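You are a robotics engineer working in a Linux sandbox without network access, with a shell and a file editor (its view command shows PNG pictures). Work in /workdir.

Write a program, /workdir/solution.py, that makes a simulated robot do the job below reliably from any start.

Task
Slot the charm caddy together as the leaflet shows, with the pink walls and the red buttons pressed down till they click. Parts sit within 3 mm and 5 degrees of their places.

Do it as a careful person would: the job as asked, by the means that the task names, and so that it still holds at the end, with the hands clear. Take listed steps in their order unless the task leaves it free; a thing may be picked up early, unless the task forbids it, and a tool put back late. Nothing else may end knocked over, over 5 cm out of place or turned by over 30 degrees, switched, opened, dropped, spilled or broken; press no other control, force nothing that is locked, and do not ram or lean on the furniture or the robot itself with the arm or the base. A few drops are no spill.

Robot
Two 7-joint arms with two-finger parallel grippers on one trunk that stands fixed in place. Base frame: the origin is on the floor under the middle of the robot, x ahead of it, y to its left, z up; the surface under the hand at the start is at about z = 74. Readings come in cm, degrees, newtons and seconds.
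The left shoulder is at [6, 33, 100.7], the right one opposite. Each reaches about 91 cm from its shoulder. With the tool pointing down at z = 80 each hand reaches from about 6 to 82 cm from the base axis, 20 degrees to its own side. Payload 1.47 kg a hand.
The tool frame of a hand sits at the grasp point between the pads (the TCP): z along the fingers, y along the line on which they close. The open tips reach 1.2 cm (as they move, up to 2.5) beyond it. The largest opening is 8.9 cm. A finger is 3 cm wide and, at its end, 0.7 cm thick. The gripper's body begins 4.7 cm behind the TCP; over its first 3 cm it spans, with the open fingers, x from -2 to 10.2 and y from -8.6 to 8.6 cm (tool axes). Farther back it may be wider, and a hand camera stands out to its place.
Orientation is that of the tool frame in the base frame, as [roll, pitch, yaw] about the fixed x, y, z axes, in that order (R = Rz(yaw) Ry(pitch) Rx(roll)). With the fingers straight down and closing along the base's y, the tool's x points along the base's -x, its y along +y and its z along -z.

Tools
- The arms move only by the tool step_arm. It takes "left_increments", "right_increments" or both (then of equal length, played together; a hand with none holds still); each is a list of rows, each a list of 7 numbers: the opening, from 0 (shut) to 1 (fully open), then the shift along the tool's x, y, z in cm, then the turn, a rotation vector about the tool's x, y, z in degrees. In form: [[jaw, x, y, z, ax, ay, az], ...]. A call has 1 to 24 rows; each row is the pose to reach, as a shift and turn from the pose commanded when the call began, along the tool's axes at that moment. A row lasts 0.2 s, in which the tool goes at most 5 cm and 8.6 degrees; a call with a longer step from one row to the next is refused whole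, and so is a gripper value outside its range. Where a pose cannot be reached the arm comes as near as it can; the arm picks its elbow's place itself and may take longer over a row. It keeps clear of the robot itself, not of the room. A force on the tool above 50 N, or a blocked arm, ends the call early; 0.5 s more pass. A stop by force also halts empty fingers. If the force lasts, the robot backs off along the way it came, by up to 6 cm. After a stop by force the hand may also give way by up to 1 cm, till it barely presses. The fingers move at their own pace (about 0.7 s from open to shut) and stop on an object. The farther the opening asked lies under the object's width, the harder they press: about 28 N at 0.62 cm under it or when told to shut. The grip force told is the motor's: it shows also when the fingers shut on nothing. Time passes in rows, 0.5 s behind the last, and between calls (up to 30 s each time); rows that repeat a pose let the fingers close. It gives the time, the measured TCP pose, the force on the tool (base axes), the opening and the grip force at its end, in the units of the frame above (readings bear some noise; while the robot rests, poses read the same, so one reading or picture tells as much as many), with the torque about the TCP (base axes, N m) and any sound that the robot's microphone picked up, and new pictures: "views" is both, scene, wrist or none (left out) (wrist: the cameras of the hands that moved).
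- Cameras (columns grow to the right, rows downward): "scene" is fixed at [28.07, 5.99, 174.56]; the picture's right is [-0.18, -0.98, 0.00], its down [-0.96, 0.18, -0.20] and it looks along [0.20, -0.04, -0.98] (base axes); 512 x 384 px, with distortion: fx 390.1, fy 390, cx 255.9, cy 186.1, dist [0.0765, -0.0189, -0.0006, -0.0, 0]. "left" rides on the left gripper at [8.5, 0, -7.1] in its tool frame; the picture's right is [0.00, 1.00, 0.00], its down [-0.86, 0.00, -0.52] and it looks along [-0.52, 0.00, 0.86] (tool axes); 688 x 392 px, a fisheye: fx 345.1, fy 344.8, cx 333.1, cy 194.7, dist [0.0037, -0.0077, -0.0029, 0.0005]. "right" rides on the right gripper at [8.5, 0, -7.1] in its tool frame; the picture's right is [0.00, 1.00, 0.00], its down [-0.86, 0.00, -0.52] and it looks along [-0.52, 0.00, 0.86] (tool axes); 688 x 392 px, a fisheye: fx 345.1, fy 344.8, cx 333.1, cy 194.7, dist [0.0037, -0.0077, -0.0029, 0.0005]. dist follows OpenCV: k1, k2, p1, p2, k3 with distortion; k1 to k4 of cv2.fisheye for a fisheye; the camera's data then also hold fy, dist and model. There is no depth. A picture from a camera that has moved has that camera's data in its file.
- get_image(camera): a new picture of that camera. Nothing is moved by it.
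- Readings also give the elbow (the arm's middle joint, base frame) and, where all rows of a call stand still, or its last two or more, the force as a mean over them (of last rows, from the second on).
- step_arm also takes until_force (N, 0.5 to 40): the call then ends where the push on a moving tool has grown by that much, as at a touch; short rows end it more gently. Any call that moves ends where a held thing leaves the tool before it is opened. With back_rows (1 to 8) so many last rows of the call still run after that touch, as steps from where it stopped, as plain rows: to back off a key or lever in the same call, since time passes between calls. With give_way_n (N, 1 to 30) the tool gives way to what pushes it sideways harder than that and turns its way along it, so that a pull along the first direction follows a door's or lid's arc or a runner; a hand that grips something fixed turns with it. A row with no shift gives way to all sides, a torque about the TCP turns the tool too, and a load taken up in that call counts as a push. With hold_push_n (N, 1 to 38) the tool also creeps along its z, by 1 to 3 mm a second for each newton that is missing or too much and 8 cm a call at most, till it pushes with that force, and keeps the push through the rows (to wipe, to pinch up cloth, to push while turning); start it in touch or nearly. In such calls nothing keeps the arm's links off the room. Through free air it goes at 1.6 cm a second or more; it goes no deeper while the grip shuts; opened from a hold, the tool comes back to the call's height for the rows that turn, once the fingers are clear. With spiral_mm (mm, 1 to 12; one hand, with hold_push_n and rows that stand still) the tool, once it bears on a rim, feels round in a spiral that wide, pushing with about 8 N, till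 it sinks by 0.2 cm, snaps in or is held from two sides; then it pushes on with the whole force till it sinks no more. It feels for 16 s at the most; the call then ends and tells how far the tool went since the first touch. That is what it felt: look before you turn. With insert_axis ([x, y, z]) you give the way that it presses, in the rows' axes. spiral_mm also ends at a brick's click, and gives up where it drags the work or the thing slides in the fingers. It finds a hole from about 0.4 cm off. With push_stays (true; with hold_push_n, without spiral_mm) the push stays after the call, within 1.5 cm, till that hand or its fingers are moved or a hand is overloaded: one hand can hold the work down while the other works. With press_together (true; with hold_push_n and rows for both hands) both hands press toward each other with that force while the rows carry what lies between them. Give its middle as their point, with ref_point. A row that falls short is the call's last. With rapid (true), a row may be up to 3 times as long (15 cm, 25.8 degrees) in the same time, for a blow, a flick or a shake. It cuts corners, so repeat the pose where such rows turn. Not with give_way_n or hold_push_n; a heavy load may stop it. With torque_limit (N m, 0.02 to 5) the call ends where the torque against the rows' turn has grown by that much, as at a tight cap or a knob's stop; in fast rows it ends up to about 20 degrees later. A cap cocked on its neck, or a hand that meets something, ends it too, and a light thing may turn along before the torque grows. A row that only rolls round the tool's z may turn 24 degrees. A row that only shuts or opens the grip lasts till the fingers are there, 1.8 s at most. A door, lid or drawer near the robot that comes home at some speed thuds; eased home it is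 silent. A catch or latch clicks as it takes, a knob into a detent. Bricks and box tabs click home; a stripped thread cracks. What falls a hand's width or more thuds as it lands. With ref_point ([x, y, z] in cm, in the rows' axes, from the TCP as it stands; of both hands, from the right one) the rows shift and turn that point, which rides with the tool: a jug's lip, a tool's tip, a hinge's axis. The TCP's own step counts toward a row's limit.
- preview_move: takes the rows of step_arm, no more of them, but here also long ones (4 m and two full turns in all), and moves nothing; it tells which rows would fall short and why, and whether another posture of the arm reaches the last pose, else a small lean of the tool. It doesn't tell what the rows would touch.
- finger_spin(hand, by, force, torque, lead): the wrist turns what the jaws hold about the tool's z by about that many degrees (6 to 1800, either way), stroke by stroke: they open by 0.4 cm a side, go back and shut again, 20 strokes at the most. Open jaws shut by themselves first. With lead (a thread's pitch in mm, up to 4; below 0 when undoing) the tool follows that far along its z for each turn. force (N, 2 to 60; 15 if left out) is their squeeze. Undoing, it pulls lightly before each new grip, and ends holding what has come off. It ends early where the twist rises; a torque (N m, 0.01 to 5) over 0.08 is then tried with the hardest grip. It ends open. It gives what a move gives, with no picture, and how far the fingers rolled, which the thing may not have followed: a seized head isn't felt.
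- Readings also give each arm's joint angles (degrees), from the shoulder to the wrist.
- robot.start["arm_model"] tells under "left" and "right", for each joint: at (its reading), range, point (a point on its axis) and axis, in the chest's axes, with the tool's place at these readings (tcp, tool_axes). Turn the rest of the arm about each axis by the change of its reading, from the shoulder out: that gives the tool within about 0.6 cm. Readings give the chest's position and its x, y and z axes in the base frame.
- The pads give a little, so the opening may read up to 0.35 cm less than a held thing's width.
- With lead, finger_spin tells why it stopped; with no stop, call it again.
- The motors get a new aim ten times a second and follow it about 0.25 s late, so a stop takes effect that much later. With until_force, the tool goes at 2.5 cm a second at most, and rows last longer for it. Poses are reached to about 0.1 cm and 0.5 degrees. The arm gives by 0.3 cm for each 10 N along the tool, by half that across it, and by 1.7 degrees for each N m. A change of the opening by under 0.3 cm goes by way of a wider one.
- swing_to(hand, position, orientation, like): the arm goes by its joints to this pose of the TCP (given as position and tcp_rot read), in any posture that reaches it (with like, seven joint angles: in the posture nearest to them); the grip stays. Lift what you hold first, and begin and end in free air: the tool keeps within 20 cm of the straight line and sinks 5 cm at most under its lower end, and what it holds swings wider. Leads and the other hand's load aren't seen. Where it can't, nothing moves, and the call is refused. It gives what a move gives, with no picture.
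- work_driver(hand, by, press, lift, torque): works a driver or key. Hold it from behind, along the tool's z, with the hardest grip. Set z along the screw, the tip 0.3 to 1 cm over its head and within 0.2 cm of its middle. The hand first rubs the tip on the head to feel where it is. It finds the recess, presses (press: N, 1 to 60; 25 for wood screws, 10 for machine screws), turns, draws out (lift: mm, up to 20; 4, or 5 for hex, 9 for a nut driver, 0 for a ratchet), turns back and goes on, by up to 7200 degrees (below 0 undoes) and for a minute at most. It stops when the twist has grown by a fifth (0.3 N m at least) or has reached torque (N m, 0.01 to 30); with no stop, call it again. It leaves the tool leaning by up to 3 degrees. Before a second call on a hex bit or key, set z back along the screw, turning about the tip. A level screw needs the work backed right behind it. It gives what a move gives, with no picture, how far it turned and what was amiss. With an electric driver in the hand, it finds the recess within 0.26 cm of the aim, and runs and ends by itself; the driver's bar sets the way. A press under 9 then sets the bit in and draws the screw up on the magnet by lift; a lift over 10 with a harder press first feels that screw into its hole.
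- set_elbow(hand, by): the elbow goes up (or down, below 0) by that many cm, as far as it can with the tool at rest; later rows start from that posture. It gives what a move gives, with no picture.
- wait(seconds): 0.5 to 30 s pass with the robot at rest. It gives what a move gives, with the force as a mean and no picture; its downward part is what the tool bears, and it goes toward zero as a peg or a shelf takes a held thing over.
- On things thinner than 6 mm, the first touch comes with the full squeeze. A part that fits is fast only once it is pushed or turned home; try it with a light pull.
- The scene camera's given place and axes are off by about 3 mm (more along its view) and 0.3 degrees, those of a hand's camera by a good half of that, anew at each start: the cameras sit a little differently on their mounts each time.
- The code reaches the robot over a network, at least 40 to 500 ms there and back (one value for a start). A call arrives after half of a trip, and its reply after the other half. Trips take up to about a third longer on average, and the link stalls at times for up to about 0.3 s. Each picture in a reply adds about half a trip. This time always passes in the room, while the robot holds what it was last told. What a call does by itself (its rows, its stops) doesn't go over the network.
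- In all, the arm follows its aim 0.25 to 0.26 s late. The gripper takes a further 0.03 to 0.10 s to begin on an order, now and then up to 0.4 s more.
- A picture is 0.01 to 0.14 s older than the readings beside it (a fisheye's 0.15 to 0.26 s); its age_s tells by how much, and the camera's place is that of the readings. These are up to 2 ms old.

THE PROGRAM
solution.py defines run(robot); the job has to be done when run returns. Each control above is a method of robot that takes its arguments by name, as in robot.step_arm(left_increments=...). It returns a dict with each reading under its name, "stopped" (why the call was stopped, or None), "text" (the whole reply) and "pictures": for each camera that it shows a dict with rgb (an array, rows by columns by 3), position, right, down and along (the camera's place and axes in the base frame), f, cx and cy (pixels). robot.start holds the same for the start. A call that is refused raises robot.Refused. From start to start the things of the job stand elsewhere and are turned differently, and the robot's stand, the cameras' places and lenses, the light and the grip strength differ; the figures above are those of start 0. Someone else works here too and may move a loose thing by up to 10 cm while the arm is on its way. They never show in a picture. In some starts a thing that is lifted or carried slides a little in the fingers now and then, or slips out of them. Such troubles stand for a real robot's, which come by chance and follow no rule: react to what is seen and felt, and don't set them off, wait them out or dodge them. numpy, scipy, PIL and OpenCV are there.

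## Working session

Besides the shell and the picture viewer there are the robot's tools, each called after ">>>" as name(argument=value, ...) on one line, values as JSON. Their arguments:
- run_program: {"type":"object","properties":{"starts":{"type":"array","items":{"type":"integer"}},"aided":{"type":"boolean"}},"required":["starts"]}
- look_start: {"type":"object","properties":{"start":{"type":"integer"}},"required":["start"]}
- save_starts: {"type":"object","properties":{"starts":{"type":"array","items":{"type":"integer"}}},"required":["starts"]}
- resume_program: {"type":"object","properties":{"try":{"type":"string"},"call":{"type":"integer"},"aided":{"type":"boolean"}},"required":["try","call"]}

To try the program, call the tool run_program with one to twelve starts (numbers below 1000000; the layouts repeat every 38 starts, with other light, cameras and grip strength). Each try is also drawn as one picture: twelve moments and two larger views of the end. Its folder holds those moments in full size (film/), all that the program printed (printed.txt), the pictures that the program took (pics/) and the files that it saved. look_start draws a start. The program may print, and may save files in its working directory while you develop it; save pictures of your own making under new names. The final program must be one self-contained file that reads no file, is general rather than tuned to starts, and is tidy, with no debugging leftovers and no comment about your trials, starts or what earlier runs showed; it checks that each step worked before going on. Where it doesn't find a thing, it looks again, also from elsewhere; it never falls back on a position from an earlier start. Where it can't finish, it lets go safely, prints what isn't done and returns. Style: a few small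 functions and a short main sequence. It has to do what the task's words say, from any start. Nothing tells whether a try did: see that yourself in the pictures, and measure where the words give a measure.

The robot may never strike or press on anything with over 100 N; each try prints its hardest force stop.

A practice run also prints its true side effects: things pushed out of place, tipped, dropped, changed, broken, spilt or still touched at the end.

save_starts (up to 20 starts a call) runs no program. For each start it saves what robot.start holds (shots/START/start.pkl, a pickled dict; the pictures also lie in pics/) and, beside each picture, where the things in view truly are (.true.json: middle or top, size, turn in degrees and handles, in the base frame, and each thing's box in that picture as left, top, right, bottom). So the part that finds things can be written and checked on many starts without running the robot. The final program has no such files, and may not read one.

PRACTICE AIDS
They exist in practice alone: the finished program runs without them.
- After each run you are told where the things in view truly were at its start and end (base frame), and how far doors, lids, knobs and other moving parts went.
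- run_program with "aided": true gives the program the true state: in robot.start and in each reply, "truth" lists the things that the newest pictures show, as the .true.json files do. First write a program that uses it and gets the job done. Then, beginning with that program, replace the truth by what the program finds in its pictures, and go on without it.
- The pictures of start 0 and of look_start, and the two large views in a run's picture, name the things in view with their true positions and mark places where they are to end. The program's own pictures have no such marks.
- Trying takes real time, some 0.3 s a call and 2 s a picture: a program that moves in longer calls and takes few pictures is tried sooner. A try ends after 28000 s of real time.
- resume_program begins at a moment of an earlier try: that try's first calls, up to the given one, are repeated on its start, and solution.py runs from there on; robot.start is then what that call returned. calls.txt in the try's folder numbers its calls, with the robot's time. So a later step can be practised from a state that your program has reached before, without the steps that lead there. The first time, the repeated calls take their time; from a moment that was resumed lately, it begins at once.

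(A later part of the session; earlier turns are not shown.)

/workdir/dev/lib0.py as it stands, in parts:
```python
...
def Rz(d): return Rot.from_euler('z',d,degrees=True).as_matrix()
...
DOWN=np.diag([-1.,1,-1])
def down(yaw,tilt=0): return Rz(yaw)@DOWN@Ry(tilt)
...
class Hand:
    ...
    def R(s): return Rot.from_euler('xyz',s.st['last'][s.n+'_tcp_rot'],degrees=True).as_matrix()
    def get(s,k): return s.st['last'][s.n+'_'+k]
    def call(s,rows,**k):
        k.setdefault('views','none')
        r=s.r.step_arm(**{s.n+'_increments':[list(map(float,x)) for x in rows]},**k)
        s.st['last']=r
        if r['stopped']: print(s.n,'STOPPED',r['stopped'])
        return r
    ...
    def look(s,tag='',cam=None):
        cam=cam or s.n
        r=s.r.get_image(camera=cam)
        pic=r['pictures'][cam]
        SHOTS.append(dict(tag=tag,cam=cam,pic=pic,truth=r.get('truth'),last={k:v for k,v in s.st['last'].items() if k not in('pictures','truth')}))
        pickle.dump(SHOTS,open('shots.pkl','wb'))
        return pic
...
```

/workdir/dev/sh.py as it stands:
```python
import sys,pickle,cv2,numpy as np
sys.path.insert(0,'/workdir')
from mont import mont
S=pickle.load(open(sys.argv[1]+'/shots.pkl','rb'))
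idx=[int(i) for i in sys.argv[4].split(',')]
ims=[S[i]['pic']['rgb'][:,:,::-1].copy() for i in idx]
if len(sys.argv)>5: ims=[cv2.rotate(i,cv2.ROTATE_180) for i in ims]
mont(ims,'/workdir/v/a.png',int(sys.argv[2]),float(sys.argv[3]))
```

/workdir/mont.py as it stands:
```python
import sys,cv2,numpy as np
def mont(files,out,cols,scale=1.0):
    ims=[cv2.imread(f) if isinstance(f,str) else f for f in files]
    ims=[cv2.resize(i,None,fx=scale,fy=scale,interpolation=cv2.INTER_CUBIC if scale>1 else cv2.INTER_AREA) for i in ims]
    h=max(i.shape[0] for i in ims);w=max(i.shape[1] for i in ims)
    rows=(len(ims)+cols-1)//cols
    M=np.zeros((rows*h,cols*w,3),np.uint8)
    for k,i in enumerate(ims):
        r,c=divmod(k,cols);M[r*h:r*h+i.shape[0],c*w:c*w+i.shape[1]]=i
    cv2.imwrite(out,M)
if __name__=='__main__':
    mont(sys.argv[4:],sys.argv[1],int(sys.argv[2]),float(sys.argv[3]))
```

View /workdir/v/a.png

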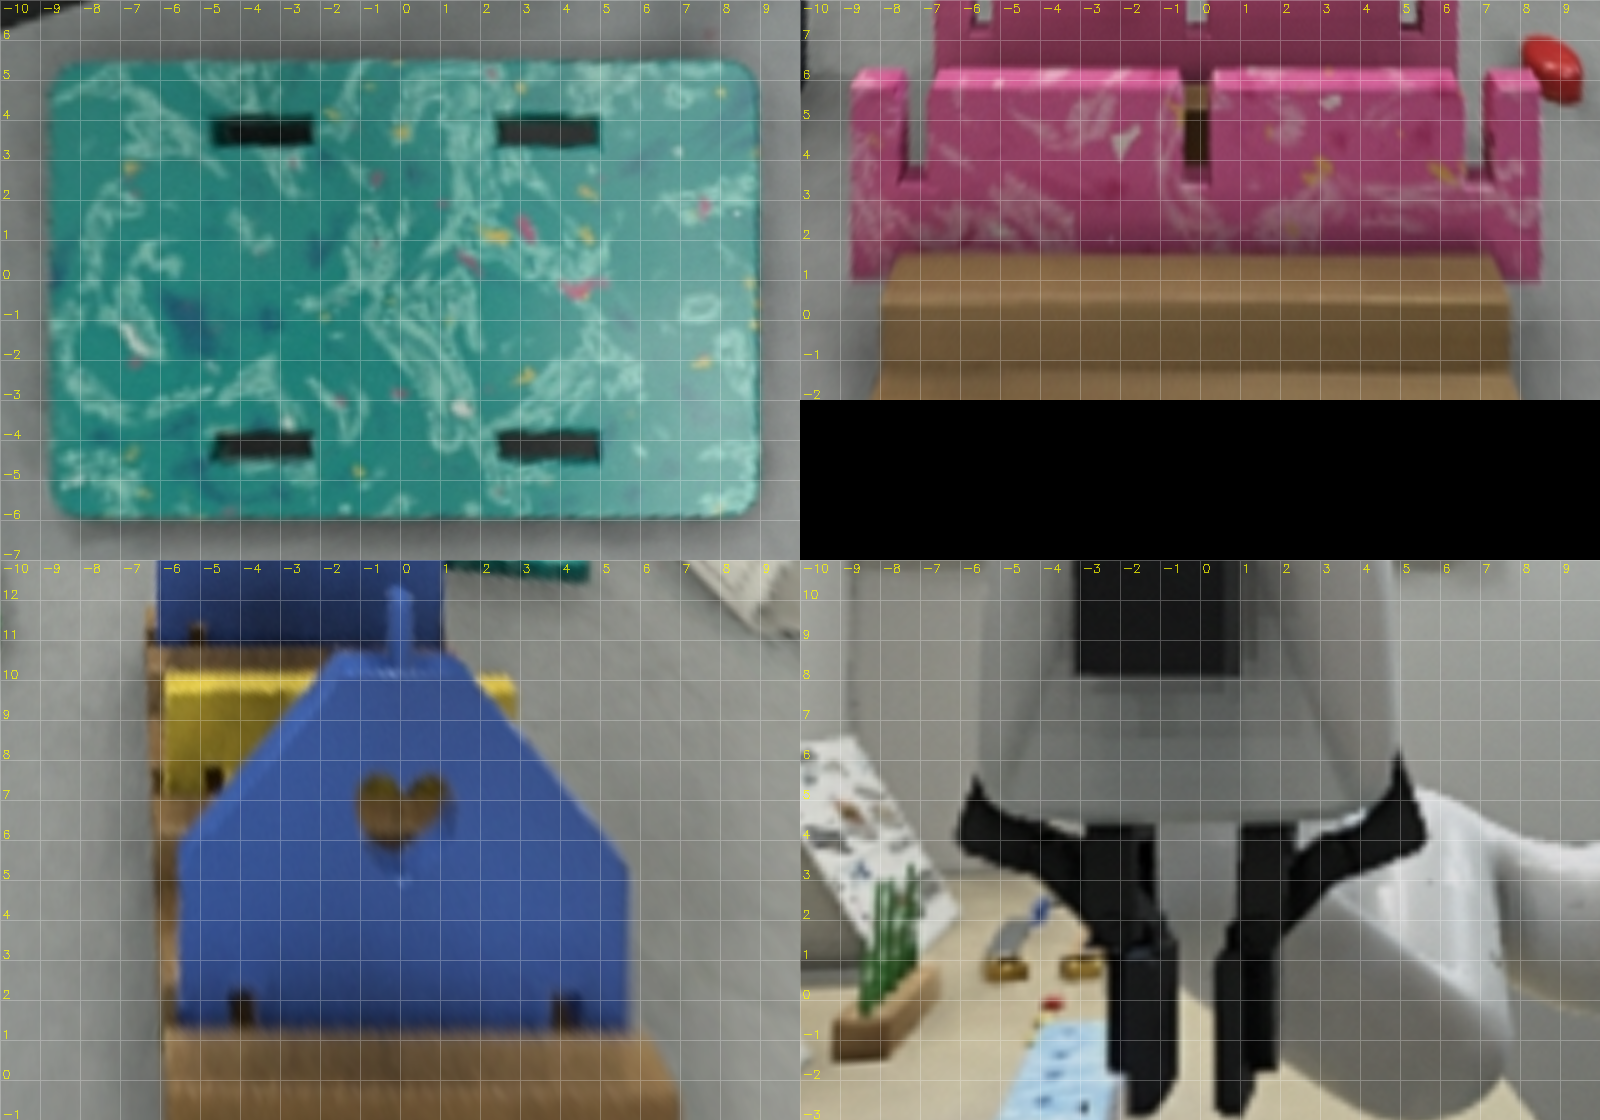

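```bash
cd /workdir; cat >> dev/lib0.py <<'E'

SH={'left':np.array([6,33.]),'right':np.array([6,-33.])}
def yawtilt(R):
    yaw=np.degrees(np.arctan2(-R[0,1],R[1,1]))
    M=(Rz(yaw)@DOWN).T@R
    return yaw,np.degrees(np.arctan2(M[0,2],M[0,0]))
def unwrap(n,p,yaw):
    d=p[:2]-SH[n];az=np.degrees(np.arctan2(d[1],d[0]))
    lo=az-20 if n=='left' else az-340
    return lo+(yaw-lo)%360
def go(h,p,yaw=None,tilt=0,jaw=None,v=3.,hold=0,**k):
    if jaw is not None: h.jaw=jaw
    p=np.asarray(p,float);p0=h.p;y0,t0=yawtilt(h.R);y0=unwrap(h.n,p0,y0)
    y1=y0 if yaw is None else unwrap(h.n,p,yaw)
    n=max(1,int(np.ceil(max(np.linalg.norm(p-p0)/v,np.hypot(y1-y0,tilt-t0)/7.5))))
    W=[(p0+(p-p0)*i/n,down(y0+(y1-y0)*i/n,t0+(tilt-t0)*i/n)) for i in range(1,n+1)]
    W+=[W[-1]]*hold
    while W:
        rows=[[h.jaw,*(h.R.T@(q-h.p)),*Rot.from_matrix(h.R.T@R).as_rotvec(degrees=True)] for q,R in W[:20]]
        r=h.call(rows,**k);W=W[20:]
        if r['stopped']: break
    print(h.n,'go',np.round(p,2),'%.0f'%y1,'err',np.round(h.p-p,2),'%.2f'%np.linalg.norm(Rot.from_matrix(h.R.T@down(y1,tilt)).as_rotvec(degrees=True)),'J',h.get('joint angles'),'F',h.get('force'),'gap',h.get('finger_gap'),r.get('sound',''))
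    return r
def shift(h,d,n=1,jaw=None,hold=0,**k):
    if jaw is not None: h.jaw=jaw
    d=h.R.T@np.asarray(d,float)
    rows=[[h.jaw,*(d*i/n),0,0,0] for i in range(1,n+1)];rows+=[rows[-1]]*hold
    r=h.call(rows,**k)
    extra={a:b for a,b in r.items() if not a.startswith(('left_','right_','chest')) and a not in('text','pictures','truth','stopped','clock')}
    print(h.n,'shift ->',h.p,'F',h.get('force'),'M',h.get('moment'),'gap',h.get('finger_gap'),h.get('grip_force'),extra)
    return r
def truth(robot,name=None,cam='scene'):
    T=robot.get_image(camera=cam)['truth']
    T=[t for t in T if t['name']==name]
    print('  truth',name,[(t['centre'],t['yaw'],t['tilt']) for t in T])
    return T
E
cat > dev/e2.py <<'E'
def run(robot):
    st={'last':robot.start}
    L=Hand(robot,'left',st);R=Hand(robot,'right',st)
    go(R,[35,-40,107],-15)
    go(L,[63.8,2.7,90],79,jaw=0.8)
    go(L,[63.8,2.7,78.5],79)
    r=shift(L,[0,0,-3],6,until_force=4);print(r['text'])
    r=shift(L,[-4,1,0],8,hold_push_n=5);print(r['text'])
    truth(robot,'caddy floor','left')
    d=L.R.T@np.array([-4,1,0])
    r=L.call([[L.jaw,*(d*i/8),0,0,-11*i/8] for i in range(1,9)],hold_push_n=5);print(L.p,yawtilt(L.R),L.get('force'))
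    shift(L,[0,0,4],2)
    go(L,[50,8,92],30,jaw=1);L.look('floor')
    F=truth(robot,'caddy floor','left')[0]
    # wall
    go(L,[60.6,28.9,92],96,jaw=0.3);L.look('prewall')
    go(L,[60.6,28.9,84.5],96,hold=1);L.look('prewall')
    go(L,[60.6,28.9,81.6],96,hold=1);L.look('prewall')
    shift(L,[0,0,0],1,jaw=0,hold=2);L.look('held')
    truth(robot,'long wall','left')
    shift(L,[0,0,3],3);shift(L,[0,0,6],3);L.look('held')
    truth(robot,'long wall','left')
    go(R,[45,-25,100],-15)
    go(L,[50,8,97],30);L.look('held')
    go(R,[48,-22,100],-270,-40,jaw=1);R.look('obs')
    go(L,[50,5,100],0);R.look('obs')
    go(R,[35,-40,107],-15)
    c=np.array(F['centre'])+Rz(F['yaw'])@np.array([0,-4,0]);yaw=F['yaw']-180
    yaw=(yaw+90)%180-90
    go(L,[c[0],c[1],90],yaw)
    go(L,[c[0],c[1],82.5],yaw,hold=1);go(L,[c[0],c[1],82.0],yaw,hold=1);L.look('above')
    truth(robot,'long wall','left')
    for i in range(14):
        r=shift(L,[0,0,-0.2],1)
        if abs(L.get('force')[2])>30: break
    print(r['text'])
    truth(robot,'long wall','left');truth(robot,'caddy floor','left')
    shift(L,[0,0,0],1,jaw=0.3,hold=2);shift(L,[0,0,6],3);L.look('after')
E
cat dev/lib0.py dev/e2.py > solution.py
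```

```text
(no output)
```

>>> run_program(starts=[0], aided=true)

```text
start 0: the program ran to its end; ended at 79 s after 58 calls; force stops 0; side effects: none; picture: runs/005_start0/film.png
truly, at the start (base frame, cm): caddy floor middle [63.8, 2.7, 74.5], turned 169.0 degrees; divider middle [55.3, -14.6, 77.7], turned -93.0 degrees; end wall middle [55.0, -19.6, 81.3], turned -93.0 degrees; end wall middle [55.6, -9.6, 81.3], turned -93.0 degrees; handle bar middle [39.8, 1.0, 74.5], turned -72.0 degrees; long wall middle [60.6, 28.9, 78.1], turned -84.0 degrees; long wall middle [65.6, 29.4, 78.1], turned -84.0 degrees; locking button middle [70.2, 15.9, 74.7], turned 99.0 degrees; locking button middle [59.1, 15.4, 74.7], turned -84.0 degrees; slotted block middle [63.1, 29.1, 75.5], turned -84.0 degrees; address label middle [57.3, 50.5, 81.5], turned -90.0 degrees; label feeder middle [61.1, 50.5, 77.7], turned -90.0 degrees; slotted block middle [55.3, -14.6, 75.5], turned -3.0 degrees; blue tape gun middle [54.9, 65.4, 76.9], turned 10.0 degrees; leaflet middle [87.1, 13.0, 87.3], turned -93.0 degrees
truly, at the end (base frame, cm): caddy floor middle [56.4, 4.7, 74.5], turned 180.0 degrees; divider middle [55.3, -14.6, 77.7], turned -93.0 degrees; end wall middle [55.0, -19.6, 81.3], turned -93.0 degrees; end wall middle [55.6, -9.6, 81.3], turned -93.0 degrees; handle bar middle [39.8, 1.0, 74.5], turned -72.0 degrees; long wall middle [56.4, 8.7, 77.1], turned 180.0 degrees; long wall middle [65.6, 29.4, 78.1], turned -84.0 degrees; locking button middle [70.2, 15.9, 74.7], turned 99.0 degrees; locking button middle [59.1, 15.4, 74.7], turned -84.0 degrees; slotted block middle [63.1, 29.1, 75.5], turned -84.0 degrees; slotted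 block middle [55.3, -14.6, 75.5], turned -3.0 degrees; leaflet middle [87.1, 13.0, 87.3], turned -93.0 degrees; flower head middle [53.2, -48.9, 74.6], turned 3.0 degrees; flower head middle [53.2, -57.6, 74.6], turned -59.0 degrees; address label middle [57.3, 50.5, 81.5], turned -90.0 degrees; flower head middle [62.2, -40.5, 74.6], turned -28.0 degrees
 a turn about the tool's z of": [50.0, -360.0]}
left shift -> [56.34  8.75 80.79] F [0.2, 0.2, -0.6] M [0.0, -0.03, 0.0] gap 0.6 27.5 {"left joints allow a turn about the tool's z of": [50.0, -360.0]}
left shift -> [56.31  8.75 80.6 ] F [-0.3, 0.6, 1.7] M [-0.02, 0.02, 0.03] gap 0.6 26.7 {"left joints allow a turn about the tool's z of": [50.0, -360.0]}
left shift -> [56.36  8.76 80.52] F [-1.8, 0.6, 5.2] M [0.02, 0.06, -0.01] gap 0.6 27.3 {"left joints allow a turn about the tool's z of": [50.0, -360.0], 'heard': 'snap'}
left shift -> [56.37  8.75 80.52] F [-1.4, 0.7, 8.0] M [0.03, 0.12, 0.03] gap 0.6 27.3 {"left joints allow a turn about the tool's z of": [50.0, -360.0]}
left shift -> [56.37  8.75 80.52] F [-2.8, 1.3, 10.8] M [0.05, 0.16, -0.02] gap 0.6 27.2 {"left joints allow a turn about the tool's z of": [50.0, -360.0]}
left shift -> [56.51  8.72 80.52] F [-2.6, 0.8, 14.0] M [0.03, 0.22, 0.0] gap 0.6 27.9 {"left joints allow a turn about the tool's z of": [50.0, -360.0]}
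left shift -> [56.52  8.72 80.52] F [-3.3, 0.9, 17.0] M [0.05, 0.28, -0.01] gap 0.6 27.6 {"left joints allow a turn about the tool's z of": [50.0, -360.0]}
left shift -> [56.52  8.72 80.52] F [-5.4, 2.5, 21.9] M [0.07, 0.28, -0.02] gap 0.6 27.5 {"left joints allow a turn about the tool's z of": [50.0, -360.0]}
clock: 74.0
left_position: [56.52, 8.72, 80.52]
left_tcp_rot: [-179.8, 0.2, -180.0]
left_force: [-5.4, 2.5, 21.9]
left_moment: [0.07, 0.28, -0.02]
left_finger_gap: 0.6
left_grip_force: 27.5
left_joint angles: [54.8, 33.5, -32.9, 105.4, 24.0, 48.0, -170.1]
left_elbow: [19.87, 18.59, 122.57]
right_position: [34.91, -40.05, 107.05]
right_tcp_rot: [180.0, 0.0, 164.9]
right_force: [0.9, -0.5, 0.0]
right_moment: [0.02, 0.01, -0.02]
right_finger_gap: 8.92
right_grip_force: 0.0
right_joint angles: [49.8, -52.2, -38.8, 129.1, -29.8, 95.3, -144.3]
right_elbow: [-5.01, -50.89, 121.81]
left joints allow a turn about the tool's z of: [50.0, -360.0]
chest position: [-0.04, -0.01, 100.69]
chest axes: [[1.0, 0.0, 0.0005], [0.0, 1.0, 0.0], [-0.0005, 0.0, 1.0]]
  truth long wall [([56.4, 8.7, 77.1], 180.0, 0), ([65.6, 29.4, 78.1], -84.0, 0)]
  truth caddy floor [([56.4, 4.7, 74.5], 180.0, 0)]
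left shift -> [56.47  8.75 80.52] F [0.4, -1.0, -0.1] M [0.01, 0.04, 0.05] gap 2.67 0.1 {"left joints allow a turn about the tool's z of": [50.0, -360.0]}
left shift -> [56.26  8.79 85.28] F [0.3, -0.6, -0.1] M [0.01, 0.0, 0.0] gap 2.67 0.1 {"left joints allow a turn about the tool's z of": [10.0, -360.0]}
```

```bash
cd /workdir; grep -v -E '^(left_|right_|chest|clock)' runs/005_start0/printed.txt | sed 's/{"left joints allow[^]]*\]//' | cut -c1-230 | head -52; python3 dev/sh.py runs/005_start0 3 0.85 0,1,2,3,4,5,7,8,9 r
```

```text
right go [ 35. -40. 107.] -15 err [-0.14 -0.02  0.02] 0.00 J [30.5, -43.1, -29.4, 130.6, -19.6, 88.7, -156.4] F [0.0, 0.7, -0.1] gap 8.92 
left go [63.8  2.7 90. ] 79 err [-0.02 -0.01 -0.04] 0.37 J [59.0, 53.1, -55.2, 68.1, 41.9, 78.7, -92.9] F [-0.1, -0.4, -0.1] gap 7.13 
left go [63.8  2.7 78.5] 79 err [ 0.02 -0.01  0.06] 0.42 J [60.2, 61.1, -52.1, 75.1, 48.7, 66.4, -96.8] F [0.1, -0.8, -0.2] gap 7.13 
left STOPPED stopped in row 6 (left hand): the force on the tool changed by as much as was asked; the commanded pose now lies on the row's line, as far along as the tool got
left shift -> [63.94  2.65 76.86] F [-0.3, 0.8, 1.1] M [-0.01, 0.05, -0.03] gap 7.13 0.2 , 'stopped in row 6 (left hand)': "the force on the tool changed by as much as was asked; the commanded pose now lies on the row's line, as f
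left joints allow a turn about the tool's z of: [120.0, -280.0]
stopped in row 6 (left hand): the force on the tool changed by as much as was asked; the commanded pose now lies on the row's line, as far along as the tool got
left shift -> [60.09  3.64 76.79] F [2.5, -0.5, 5.6] M [-0.01, -0.1, -0.02] gap 7.18 1.5 }
left joints allow a turn about the tool's z of: [130.0, -280.0]
  truth caddy floor [([60.3, 3.7, 74.5], 169.0, 0)]
[55.99  4.59 76.79] (np.float64(89.70087268633594), np.float64(0.1000038078308403)) [1.5, -1.1, 4.3]
left shift -> [55.85  4.78 80.47] F [0.1, 1.1, -0.1] M [-0.07, 0.01, 0.01] gap 7.08 0.0 }
left go [50.  8. 92.] 30 err [-0.04  0.03 -0.13] 0.41 J [88.4, 20.1, -64.6, 112.9, 21.4, 60.0, -136.0] F [-0.1, -0.6, -0.3] gap 8.89 
  truth caddy floor [([56.3, 4.7, 74.5], 180.0, 0)]
left go [60.6 28.9 92. ] 96 err [-0.06  0.01  0.15] 0.30 J [60.1, 36.0, -69.3, 101.1, 36.1, 68.8, -103.2] F [0.1, 1.3, 0.0] gap 2.63 
left go [60.6 28.9 84.5] 96 err [ 0.   -0.05  0.02] 0.20 J [57.1, 42.1, -63.6, 105.4, 43.3, 61.0, -107.4] F [0.1, 0.2, 0.8] gap 2.63 
left go [60.6 28.9 81.6] 96 err [-0.01  0.05  0.  ] 0.32 J [55.1, 44.0, -60.2, 106.4, 45.5, 57.6, -109.1] F [-0.1, 0.1, 0.6] gap 2.63 
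left shift -> [60.58 28.95 81.61] F [-0.9, -0.3, 0.1] M [-0.02, 0.02, 0.0] gap 0.6 27.6 }
  truth long wall [([60.6, 28.9, 78.2], -84.0, 0), ([65.6, 29.4, 78.1], -84.0, 0)]
left shift -> [60.61 28.89 84.61] F [-1.1, 0.4, -1.0] M [0.01, -0.01, 0.01] gap 0.6 27.5 }
left shift -> [60.62 28.97 90.66] F [-0.4, -0.4, -0.3] M [0.02, 0.03, 0.05] gap 0.6 27.7 }
  truth long wall [([60.6, 28.8, 87.2], -84.0, 0), ([65.6, 29.4, 78.1], -84.0, 0)]
right go [ 45. -25. 100.] -15 err [ 0.07 -0.04 -0.01] 0.33 J [41.7, -16.5, -27.1, 126.5, -8.2, 68.7, -146.3] F [0.1, -1.4, -0.3] gap 8.92 
left go [50.  8. 97.] 30 err [-0.01 -0.11 -0.2 ] 0.41 J [92.1, 16.6, -68.5, 108.1, 16.5, 66.3, -132.4] F [0.1, 0.4, 0.1] gap 0.6 
right go [ 48. -22. 100.] -270 err [-0.08  0.07  0.07] 0.22 J [17.9, -8.5, -21.0, 126.8, 40.3, 69.1, 69.5] F [-0.5, -0.6, 0.4] gap 8.92 
left go [ 50.   5. 100.] 0 err [-0.08  0.05  0.03] 0.37 J [86.6, 16.4, -61.1, 100.3, 14.9, 72.3, -157.9] F [-0.3, 0.0, -0.7] gap 0.6 
right go [ 35. -40. 107.] -15 err [-0.05 -0.05  0.02] 0.17 J [49.8, -52.3, -38.8, 129.1, -29.8, 95.3, -144.5] F [-0.6, -0.2, 0.3] gap 8.92 
left go [56.3  8.7 90. ] 0 err [ 0.   -0.16 -0.09] 0.41 J [70.7, 31.7, -54.3, 100.2, 28.8, 63.4, -172.8] F [0.9, -0.7, -0.5] gap 0.6 
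left go [56.3  8.7 82.5] 0 err [ 0.    0.05 -0.01] 0.10 J [60.4, 32.9, -39.6, 105.1, 26.2, 51.3, -171.5] F [-0.3, -0.1, -0.8] gap 0.6 
left go [56.3  8.7 82. ] 0 err [0.02 0.02 0.05] 0.10 J [60.1, 33.4, -39.2, 105.1, 26.6, 50.8, -171.7] F [0.3, -0.1, -1.1] gap 0.6 
  truth long wall [([56.2, 8.7, 78.6], 180.0, 0), ([65.6, 29.4, 78.1], -84.0, 0)]
left shift -> [56.34  8.75 81.92] F [-0.4, 0.3, -0.4] M [-0.02, 0.0, -0.01] gap 0.6 27.3 }
left shift -> [56.35  8.73 81.62] F [0.4, -0.1, -0.6] M [0.02, -0.02, 0.01] gap 0.6 27.3 }
left shift -> [56.36  8.83 81.39] F [-1.1, 0.0, 0.1] M [0.02, 0.04, 0.01] gap 0.6 27.5 }
left shift -> [56.35  8.8  81.37] F [0.2, -1.2, 1.6] M [-0.04, -0.05, 0.03] gap 0.6 27.4 }
left shift -> [56.43  8.8  81.15] F [0.2, -0.4, -0.2] M [0.0, 0.01, -0.02] gap 0.6 27.3 }
left shift -> [56.32  8.76 80.94] F [1.1, 0.1, 0.5] M [0.01, 0.0, 0.01] gap 0.6 27.9 }
left shift -> [56.34  8.75 80.79] F [0.2, 0.2, -0.6] M [0.0, -0.03, 0.0] gap 0.6 27.5 }
left shift -> [56.31  8.75 80.6 ] F [-0.3, 0.6, 1.7] M [-0.02, 0.02, 0.03] gap 0.6 26.7 }
left shift -> [56.36  8.76 80.52] F [-1.8, 0.6, 5.2] M [0.02, 0.06, -0.01] gap 0.6 27.3 , 'heard': 'snap'}
left shift -> [56.37  8.75 80.52] F [-1.4, 0.7, 8.0] M [0.03, 0.12, 0.03] gap 0.6 27.3 }
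left shift -> [56.37  8.75 80.52] F [-2.8, 1.3, 10.8] M [0.05, 0.16, -0.02] gap 0.6 27.2 }
left shift -> [56.51  8.72 80.52] F [-2.6, 0.8, 14.0] M [0.03, 0.22, 0.0] gap 0.6 27.9 }
left shift -> [56.52  8.72 80.52] F [-3.3, 0.9, 17.0] M [0.05, 0.28, -0.01] gap 0.6 27.6 }
left shift -> [56.52  8.72 80.52] F [-5.4, 2.5, 21.9] M [0.07, 0.28, -0.02] gap 0.6 27.5 }
left joints allow a turn about the tool's z of: [50.0, -360.0]
  truth long wall [([56.4, 8.7, 77.1], 180.0, 0), ([65.6, 29.4, 78.1], -84.0, 0)]
  truth caddy floor [([56.4, 4.7, 74.5], 180.0, 0)]
left shift -> [56.47  8.75 80.52] F [0.4, -1.0, -0.1] M [0.01, 0.04, 0.05] gap 2.67 0.1 }
left shift -> [56.26  8.79 85.28] F [0.3, -0.6, -0.1] M [0.01, 0.0, 0.0] gap 2.67 0.1 }
```

View /workdir/v/a.png

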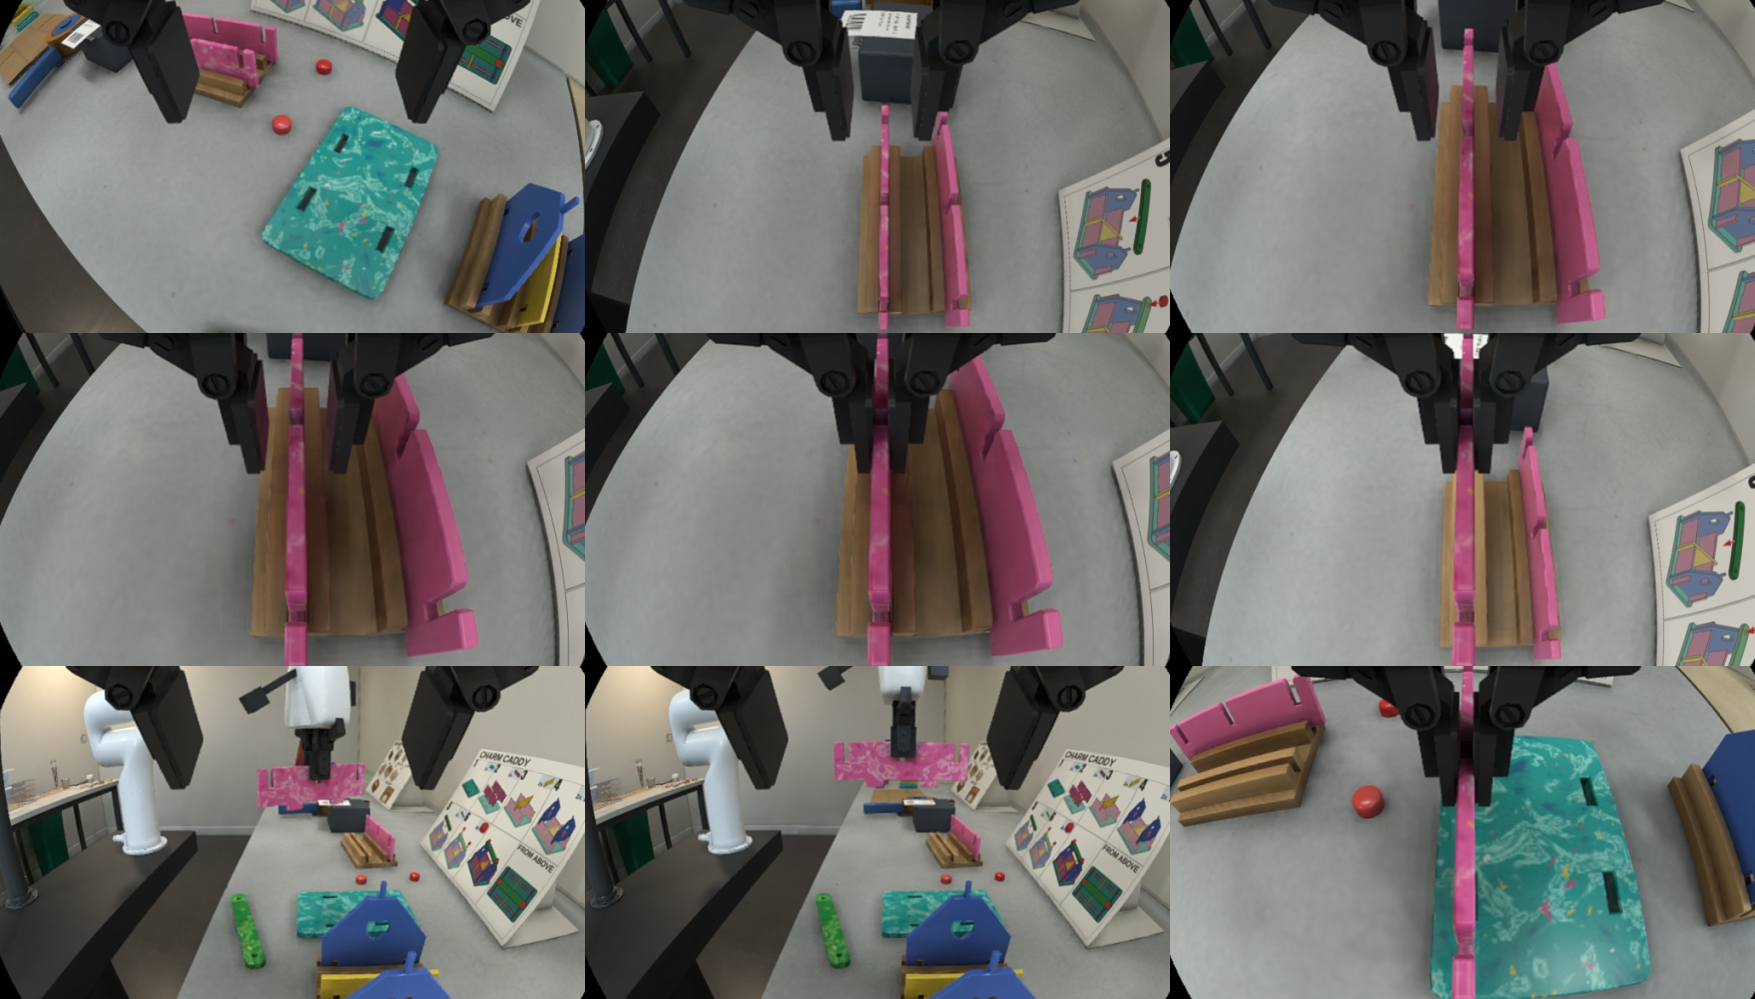

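```bash
cd /workdir; tail -4 runs/005_start0/calls.txt | cut -c1-200; sed -i "s/extra={a:b for a,b in r.items() if not a.startswith(('left_','right_','chest'))/extra={a:b for a,b in r.items() if not a.startswith(('left','right','chest','stopped'))/" dev/lib0.py
cat > dev/e3.py <<'E'
def descend(h,dist,step=0.3,lim=12):
    for i in range(int(dist/step)):
        r=shift(h,[0,0,-step],1)
        if abs(h.get('force')[2])>lim: break
def run(robot):
    st={'last':robot.start}
    L=Hand(robot,'left',st);R=Hand(robot,'right',st)
    go(L,[56,9,92],10)
    go(L,[65.6,29.4,90],96,jaw=0.3)
    go(L,[65.6,29.4,81.6],96,hold=1)
    shift(L,[0,0,0],1,jaw=0,hold=2);shift(L,[0,0,10],4)
    c=np.array([56.4,0.7,0])
    go(L,c+[0,0,92],0)
    go(L,c+[0,0.25,82.0],0,hold=1);go(L,c+[0,0.25,82.0],0,hold=1)
    truth(robot,'long wall','left')
    descend(L,2.4)
    truth(robot,'long wall','left');truth(robot,'caddy floor','left')
    if L.p[2]>80.9:
        r=shift(L,[0,0,0],3,hold_push_n=10,spiral_mm=5);print(r['text'][-600:])
        truth(robot,'long wall','left');truth(robot,'caddy floor','left')
    shift(L,[0,0,1.0],4,until_force=6)
    truth(robot,'caddy floor','left')
    shift(L,[0,0,-1.5],4,until_force=6)
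    shift(L,[0,0,0],1,jaw=0.3,hold=2);shift(L,[0,0,10],4);L.look('after')
    F=truth(robot,'caddy floor','left')[0]
    go(L,[40,20,100],0,jaw=1)
    go(L,[36,5,92],-30+360*0,-35)
    # divider
    t=-25;Rt=down(-3,t);g=np.array([55.3,-14.6,79.4])+Rz(-3)@[-1.0,0,0]
    p=g-Rt@[0,0,1.7]
    go(R,[50,-16,100],-3,t,jaw=0.25)
    go(R,p+[0,0,9],-3,t);R.look('div')
    go(R,p,-3,t,until_force=5);R.look('div');L.look('div')
    shift(R,[0,0,0],1,jaw=0,hold=2);R.look('divheld')
    shift(R,[0,0,12],6,until_force=6);truth(robot,'divider','left');L.look('divup')
    go(L,[40,30,100],0)
    yaw=F['yaw']%180-180-90
    Rt=down(yaw,t);g=np.array(F['centre'][:2]+[79.2])+Rz(yaw)@[-1.0,0,0];p=g-Rt@[0,0,1.7]
    go(R,p+[0,0,13],yaw,t)
    go(R,p+[0,0,5.6],yaw,t,hold=1);go(R,p+[0,0,5.6],yaw,t,hold=1);R.look('divabove');truth(robot,'divider','right')
    descend(R,7,0.5)
    truth(robot,'divider','right');R.look('divin')
    shift(R,[0,0,0],1,jaw=0.25,hold=2);shift(R,[0,0,12],4);R.look('after')
    truth(robot,'caddy floor','right')
E
cat dev/lib0.py dev/e3.py > solution.py
```

```text
55 74.6 s get_image
56 77.1 s step_arm
57 78.4 s step_arm
58 78.6 s get_image
```

>>> resume_program(try="005_start0", call=57, aided=true)

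```text
start 0: the program ran to its end; ended at 158 s after 65 calls; force stops 0; side effects: none; picture: runs/006_start0/film.png
truly, at the start (base frame, cm): caddy floor middle [63.8, 2.7, 74.5], turned 169.0 degrees; divider middle [55.3, -14.6, 77.7], turned -93.0 degrees; end wall middle [55.0, -19.6, 81.3], turned -93.0 degrees; end wall middle [55.6, -9.6, 81.3], turned -93.0 degrees; handle bar middle [39.8, 1.0, 74.5], turned -72.0 degrees; long wall middle [60.6, 28.9, 78.1], turned -84.0 degrees; long wall middle [65.6, 29.4, 78.1], turned -84.0 degrees; locking button middle [70.2, 15.9, 74.7], turned 99.0 degrees; locking button middle [59.1, 15.4, 74.7], turned -84.0 degrees; slotted block middle [63.1, 29.1, 75.5], turned -84.0 degrees; address label middle [57.3, 50.5, 81.5], turned -90.0 degrees; label feeder middle [61.1, 50.5, 77.7], turned -90.0 degrees; slotted block middle [55.3, -14.6, 75.5], turned -3.0 degrees; blue tape gun middle [54.9, 65.4, 76.9], turned 10.0 degrees; leaflet middle [87.1, 13.0, 87.3], turned -93.0 degrees
truly, at the end (base frame, cm): caddy floor middle [56.6, 4.6, 74.5], turned 179.0 degrees; divider middle [56.7, 4.6, 77.5], turned 179.0 degrees; end wall middle [55.1, -19.4, 81.3], turned -94.0 degrees; end wall middle [55.7, -9.4, 81.3], turned -94.0 degrees; handle bar middle [39.8, 1.0, 74.5], turned -72.0 degrees; long wall middle [56.7, 8.6, 77.1], turned 179.0 degrees; long wall middle [56.5, 0.6, 77.1], turned 179.0 degrees; locking button middle [70.2, 15.9, 74.7], turned 99.0 degrees; locking button middle [59.1, 15.4, 74.7], turned -84.0 degrees; slotted block middle [55.4, -14.3, 75.5], turned -4.0 degrees; slotted block middle [63.0, 29.1, 75.5], turned -84.0 degrees; leaflet middle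 [87.1, 13.0, 87.3], turned -93.0 degrees; address label middle [57.3, 50.5, 81.5], turned -90.0 degrees; label feeder middle [61.1, 50.5, 77.7], turned -90.0 degrees
2, 18.0, -39.1, 138.8, -10.5, 4.8, -140.2] F [0.0, -0.9, 0.1] gap 2.13 
right shift -> [ 53.59 -14.51  80.96] F [-0.2, -0.3, 0.1] M [0.0, 0.0, 0.0] gap 0.58 27.3 {}
right shift -> [ 53.65 -14.45  93.02] F [0.9, -0.6, 0.4] M [-0.03, -0.01, 0.0] gap 0.58 27.4 {}
  truth divider [([55.4, -14.5, 89.7], -93.0, 0)]
left go [ 40.  30. 100.] 0 err [0.11 0.04 0.02] 0.14 J [53.9, -35.4, -39.8, 135.3, -22.5, 74.6, -154.1] F [-0.3, 0.0, 0.1] gap 8.9 
right go [56.53  6.22 93.74] -91 err [-0.19 -0.92 -0.04] 3.46 J [53.7, 65.3, -39.1, 26.4, 13.8, 107.4, -59.0] F [0.0, -0.6, -0.6] gap 0.58 
right go [56.53  6.22 86.34] -91 err [-0.04  0.07 -0.09] 0.30 J [55.6, 68.4, -37.7, 33.6, 14.7, 99.3, -54.1] F [0.2, -0.2, -0.5] gap 0.58 
right go [56.53  6.22 86.34] -91 err [0.02 0.   0.17] 0.45 J [55.9, 67.5, -37.7, 35.0, 14.9, 98.6, -54.0] F [-0.3, -0.5, -0.4] gap 0.58 
  truth divider [([56.5, 4.5, 83.2], 179.0, 1)]
right shift -> [56.54  6.21 85.99] F [0.6, -0.3, -0.4] M [0.01, 0.03, -0.04] gap 0.58 27.3 {}
right shift -> [56.59  6.19 85.43] F [-0.7, -0.2, -0.5] M [0.01, 0.04, -0.02] gap 0.58 27.5 {}
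right shift -> [56.58  6.25 84.96] F [0.3, -0.6, -0.5] M [0.02, -0.02, -0.02] gap 0.58 27.2 {}
right shift -> [56.6   6.25 84.47] F [-0.4, -0.1, 0.0] M [0.0, 0.01, 0.04] gap 0.58 27.6 {}
right shift -> [56.63  6.2  83.95] F [-0.5, 0.3, -0.1] M [0.0, 0.02, 0.0] gap 0.58 27.3 {}
right shift -> [56.66  6.21 83.47] F [0.3, 1.1, 0.4] M [0.02, 0.02, 0.03] gap 0.58 28.0 {}
right shift -> [56.6   6.25 82.96] F [-1.0, 0.1, 0.0] M [-0.02, 0.04, -0.02] gap 0.58 27.1 {}
right shift -> [56.63  6.23 82.49] F [0.5, 0.8, 0.5] M [0.01, 0.02, -0.01] gap 0.58 27.2 {}
right shift -> [56.63  6.24 82.01] F [-0.1, -0.8, -0.3] M [0.02, 0.0, 0.01] gap 0.58 27.2 {}
right shift -> [56.63  6.25 81.48] F [-1.4, -0.6, 0.7] M [-0.04, -0.01, -0.02] gap 0.58 27.8 {}
right shift -> [56.61  6.2  80.96] F [-0.3, 0.8, -0.4] M [-0.02, 0.04, 0.04] gap 0.58 26.8 {}
right shift -> [56.63  6.23 80.79] F [-0.4, 1.1, 2.5] M [-0.23, 0.01, -0.01] gap 0.58 27.4 {}
right shift -> [56.65  6.24 80.76] F [-2.6, -1.2, 11.3] M [-0.37, 0.1, 0.01] gap 0.58 27.1 {}
right shift -> [56.68  6.26 80.76] F [-4.6, -2.7, 19.7] M [-0.45, 0.17, -0.05] gap 0.58 27.0 {}
  truth divider [([56.6, 4.6, 77.5], 179.0, 0)]
right shift -> [56.69  6.25 80.78] F [0.1, 0.0, 0.3] M [0.0, -0.01, 0.05] gap 2.19 0.1 {}
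right shift -> [56.61  6.07 89.51] F [0.1, 0.3, -0.1] M [0.03, -0.01, 0.02] gap 2.19 0.0 {}
  truth caddy floor [([56.6, 4.6, 74.5], 179.0, 0)]
```

```bash
cd /workdir; grep -v -E '^(left_|right_|chest|clock|left joints)' runs/006_start0/printed.txt | cut -c1-200 | head -42 | tail -36; python3 dev/sh.py runs/006_start0 3 0.8 0,1,2,3,4,5,6,7,8 r
```

```text
left go [56.4   0.95 82.  ] 0 err [ 0.01 -0.09 -0.04] 0.49 J [58.7, 38.3, -32.3, 94.7, 24.5, 53.8, -162.4] F [0.0, 0.6, 0.0] gap 0.59 
left go [56.4   0.95 82.  ] 0 err [0.1  0.02 0.03] 0.35 J [58.6, 38.7, -32.4, 93.8, 24.1, 54.9, -162.1] F [-0.5, -0.2, -0.7] gap 0.59 
  truth long wall [([56.5, 8.7, 77.1], -180.0, 0), ([56.4, 1.0, 78.5], -180.0, 0)]
left shift -> [56.48  0.96 81.81] F [-0.4, 0.1, -1.2] M [0.03, 0.0, 0.0] gap 0.59 27.5 {}
left shift -> [56.44  0.97 81.45] F [0.1, -0.5, 0.2] M [0.03, -0.01, 0.0] gap 0.59 27.4 {}
left shift -> [56.49  0.92 81.44] F [-1.1, 1.0, 3.9] M [0.09, -0.07, 0.06] gap 0.59 27.6 {}
left shift -> [56.49  0.9  81.43] F [-2.6, 0.9, 7.6] M [0.1, 0.0, 0.01] gap 0.59 27.1 {}
left shift -> [56.61  0.83 81.44] F [-4.2, 0.9, 12.8] M [0.09, 0.1, 0.01] gap 0.59 27.5 {}
  truth long wall [([56.5, 8.7, 77.1], -180.0, 0), ([56.5, 0.8, 77.9], -180.0, 0)]
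  truth caddy floor [([56.5, 4.7, 74.5], 180.0, 0)]
left STOPPED stopped in row 3 (left hand): it sank and bears again, or is held from two sides; the commanded pose is now the measured one
left shift -> [56.51  0.64 80.56] F [-0.5, -0.9, -0.2] M [0.06, -0.04, 0.03] gap 0.59 27.2 {'the left tool went since the first touch': [-0.11, -0.18, -0.85], 'heard': 'snap'}
.5, 0.1, 0.8]
the left tool went since the first touch: [-0.11, -0.18, -0.85]
heard: snap
stopped in row 3 (left hand): it sank and bears again, or is held from two sides; the commanded pose is now the measured one
  truth long wall [([56.5, 8.6, 77.1], 180.0, 0), ([56.4, 0.6, 77.1], 179.0, 0)]
  truth caddy floor [([56.4, 4.6, 74.5], 180.0, 0)]
left shift -> [56.53  0.66 81.51] F [0.5, -0.3, -2.5] M [-0.13, -0.02, -0.01] gap 0.59 27.7 {}
  truth caddy floor [([56.5, 4.6, 75.4], 179.0, 1)]
left STOPPED stopped in row 4 (left hand): the force on the tool changed by as much as was asked; the commanded pose now lies on the row's line, as far along as the tool got
left shift -> [56.6   0.55 80.56] F [0.7, 0.7, 1.0] M [0.08, -0.01, 0.03] gap 0.59 27.5 {}
left shift -> [56.53  0.59 80.57] F [-0.4, 0.2, 0.8] M [-0.02, -0.01, 0.0] gap 2.67 0.1 {}
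left shift -> [56.53  0.69 90.57] F [0.6, -0.1, -1.2] M [-0.02, -0.02, 0.01] gap 2.67 0.0 {}
  truth caddy floor [([56.5, 4.5, 74.5], 179.0, 0)]
left go [ 40.  20. 100.] 0 err [ 0.03  0.   -0.02] 0.54 J [61.2, -27.1, -34.5, 132.7, -15.6, 70.5, -145.3] F [0.3, 0.2, -0.3] gap 8.9 
left go [36.  5. 92.] -30 err [-0.08  0.01 -0.04] 0.58 J [53.5, -23.3, -14.6, 159.6, -52.6, 13.5, -122.7] F [-0.9, -0.1, 0.0] gap 8.9 
right go [ 50. -16. 100.] -3 err [ 0.1  -0.01 -0.04] 0.29 J [69.4, -19.9, -41.1, 133.5, -37.0, 45.2, -126.4] F [0.2, -0.2, 0.2] gap 2.13 
right go [ 53.58 -14.51  89.94] -3 err [-0.04 -0.05  0.02] 0.21 J [70.7, 1.8, -48.1, 135.7, -25.5, 22.2, -132.4] F [-1.1, 0.3, 0.1] gap 2.13 
right go [ 53.58 -14.51  80.94] -3 err [0.02 0.   0.03] 0.28 J [62.2, 18.0, -39.1, 138.8, -10.5, 4.8, -140.2] F [0.0, -0.9, 0.1] gap 2.13 
right shift -> [ 53.59 -14.51  80.96] F [-0.2, -0.3, 0.1] M [0.0, 0.0, 0.0] gap 0.58 27.3 {}
right shift -> [ 53.65 -14.45  93.02] F [0.9, -0.6, 0.4] M [-0.03, -0.01, 0.0] gap 0.58 27.4 {}
  truth divider [([55.4, -14.5, 89.7], -93.0, 0)]
left go [ 40.  30. 100.] 0 err [0.11 0.04 0.02] 0.14 J [53.9, -35.4, -39.8, 135.3, -22.5, 74.6, -154.1] F [-0.3, 0.0, 0.1] gap 8.9 
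right go [56.53  6.22 93.74] -91 err [-0.19 -0.92 -0.04] 3.46 J [53.7, 65.3, -39.1, 26.4, 13.8, 107.4, -59.0] F [0.0, -0.6, -0.6] gap 0.58 
right go [56.53  6.22 86.34] -91 err [-0.04  0.07 -0.09] 0.30 J [55.6, 68.4, -37.7, 33.6, 14.7, 99.3, -54.1] F [0.2, -0.2, -0.5] gap 0.58 
```

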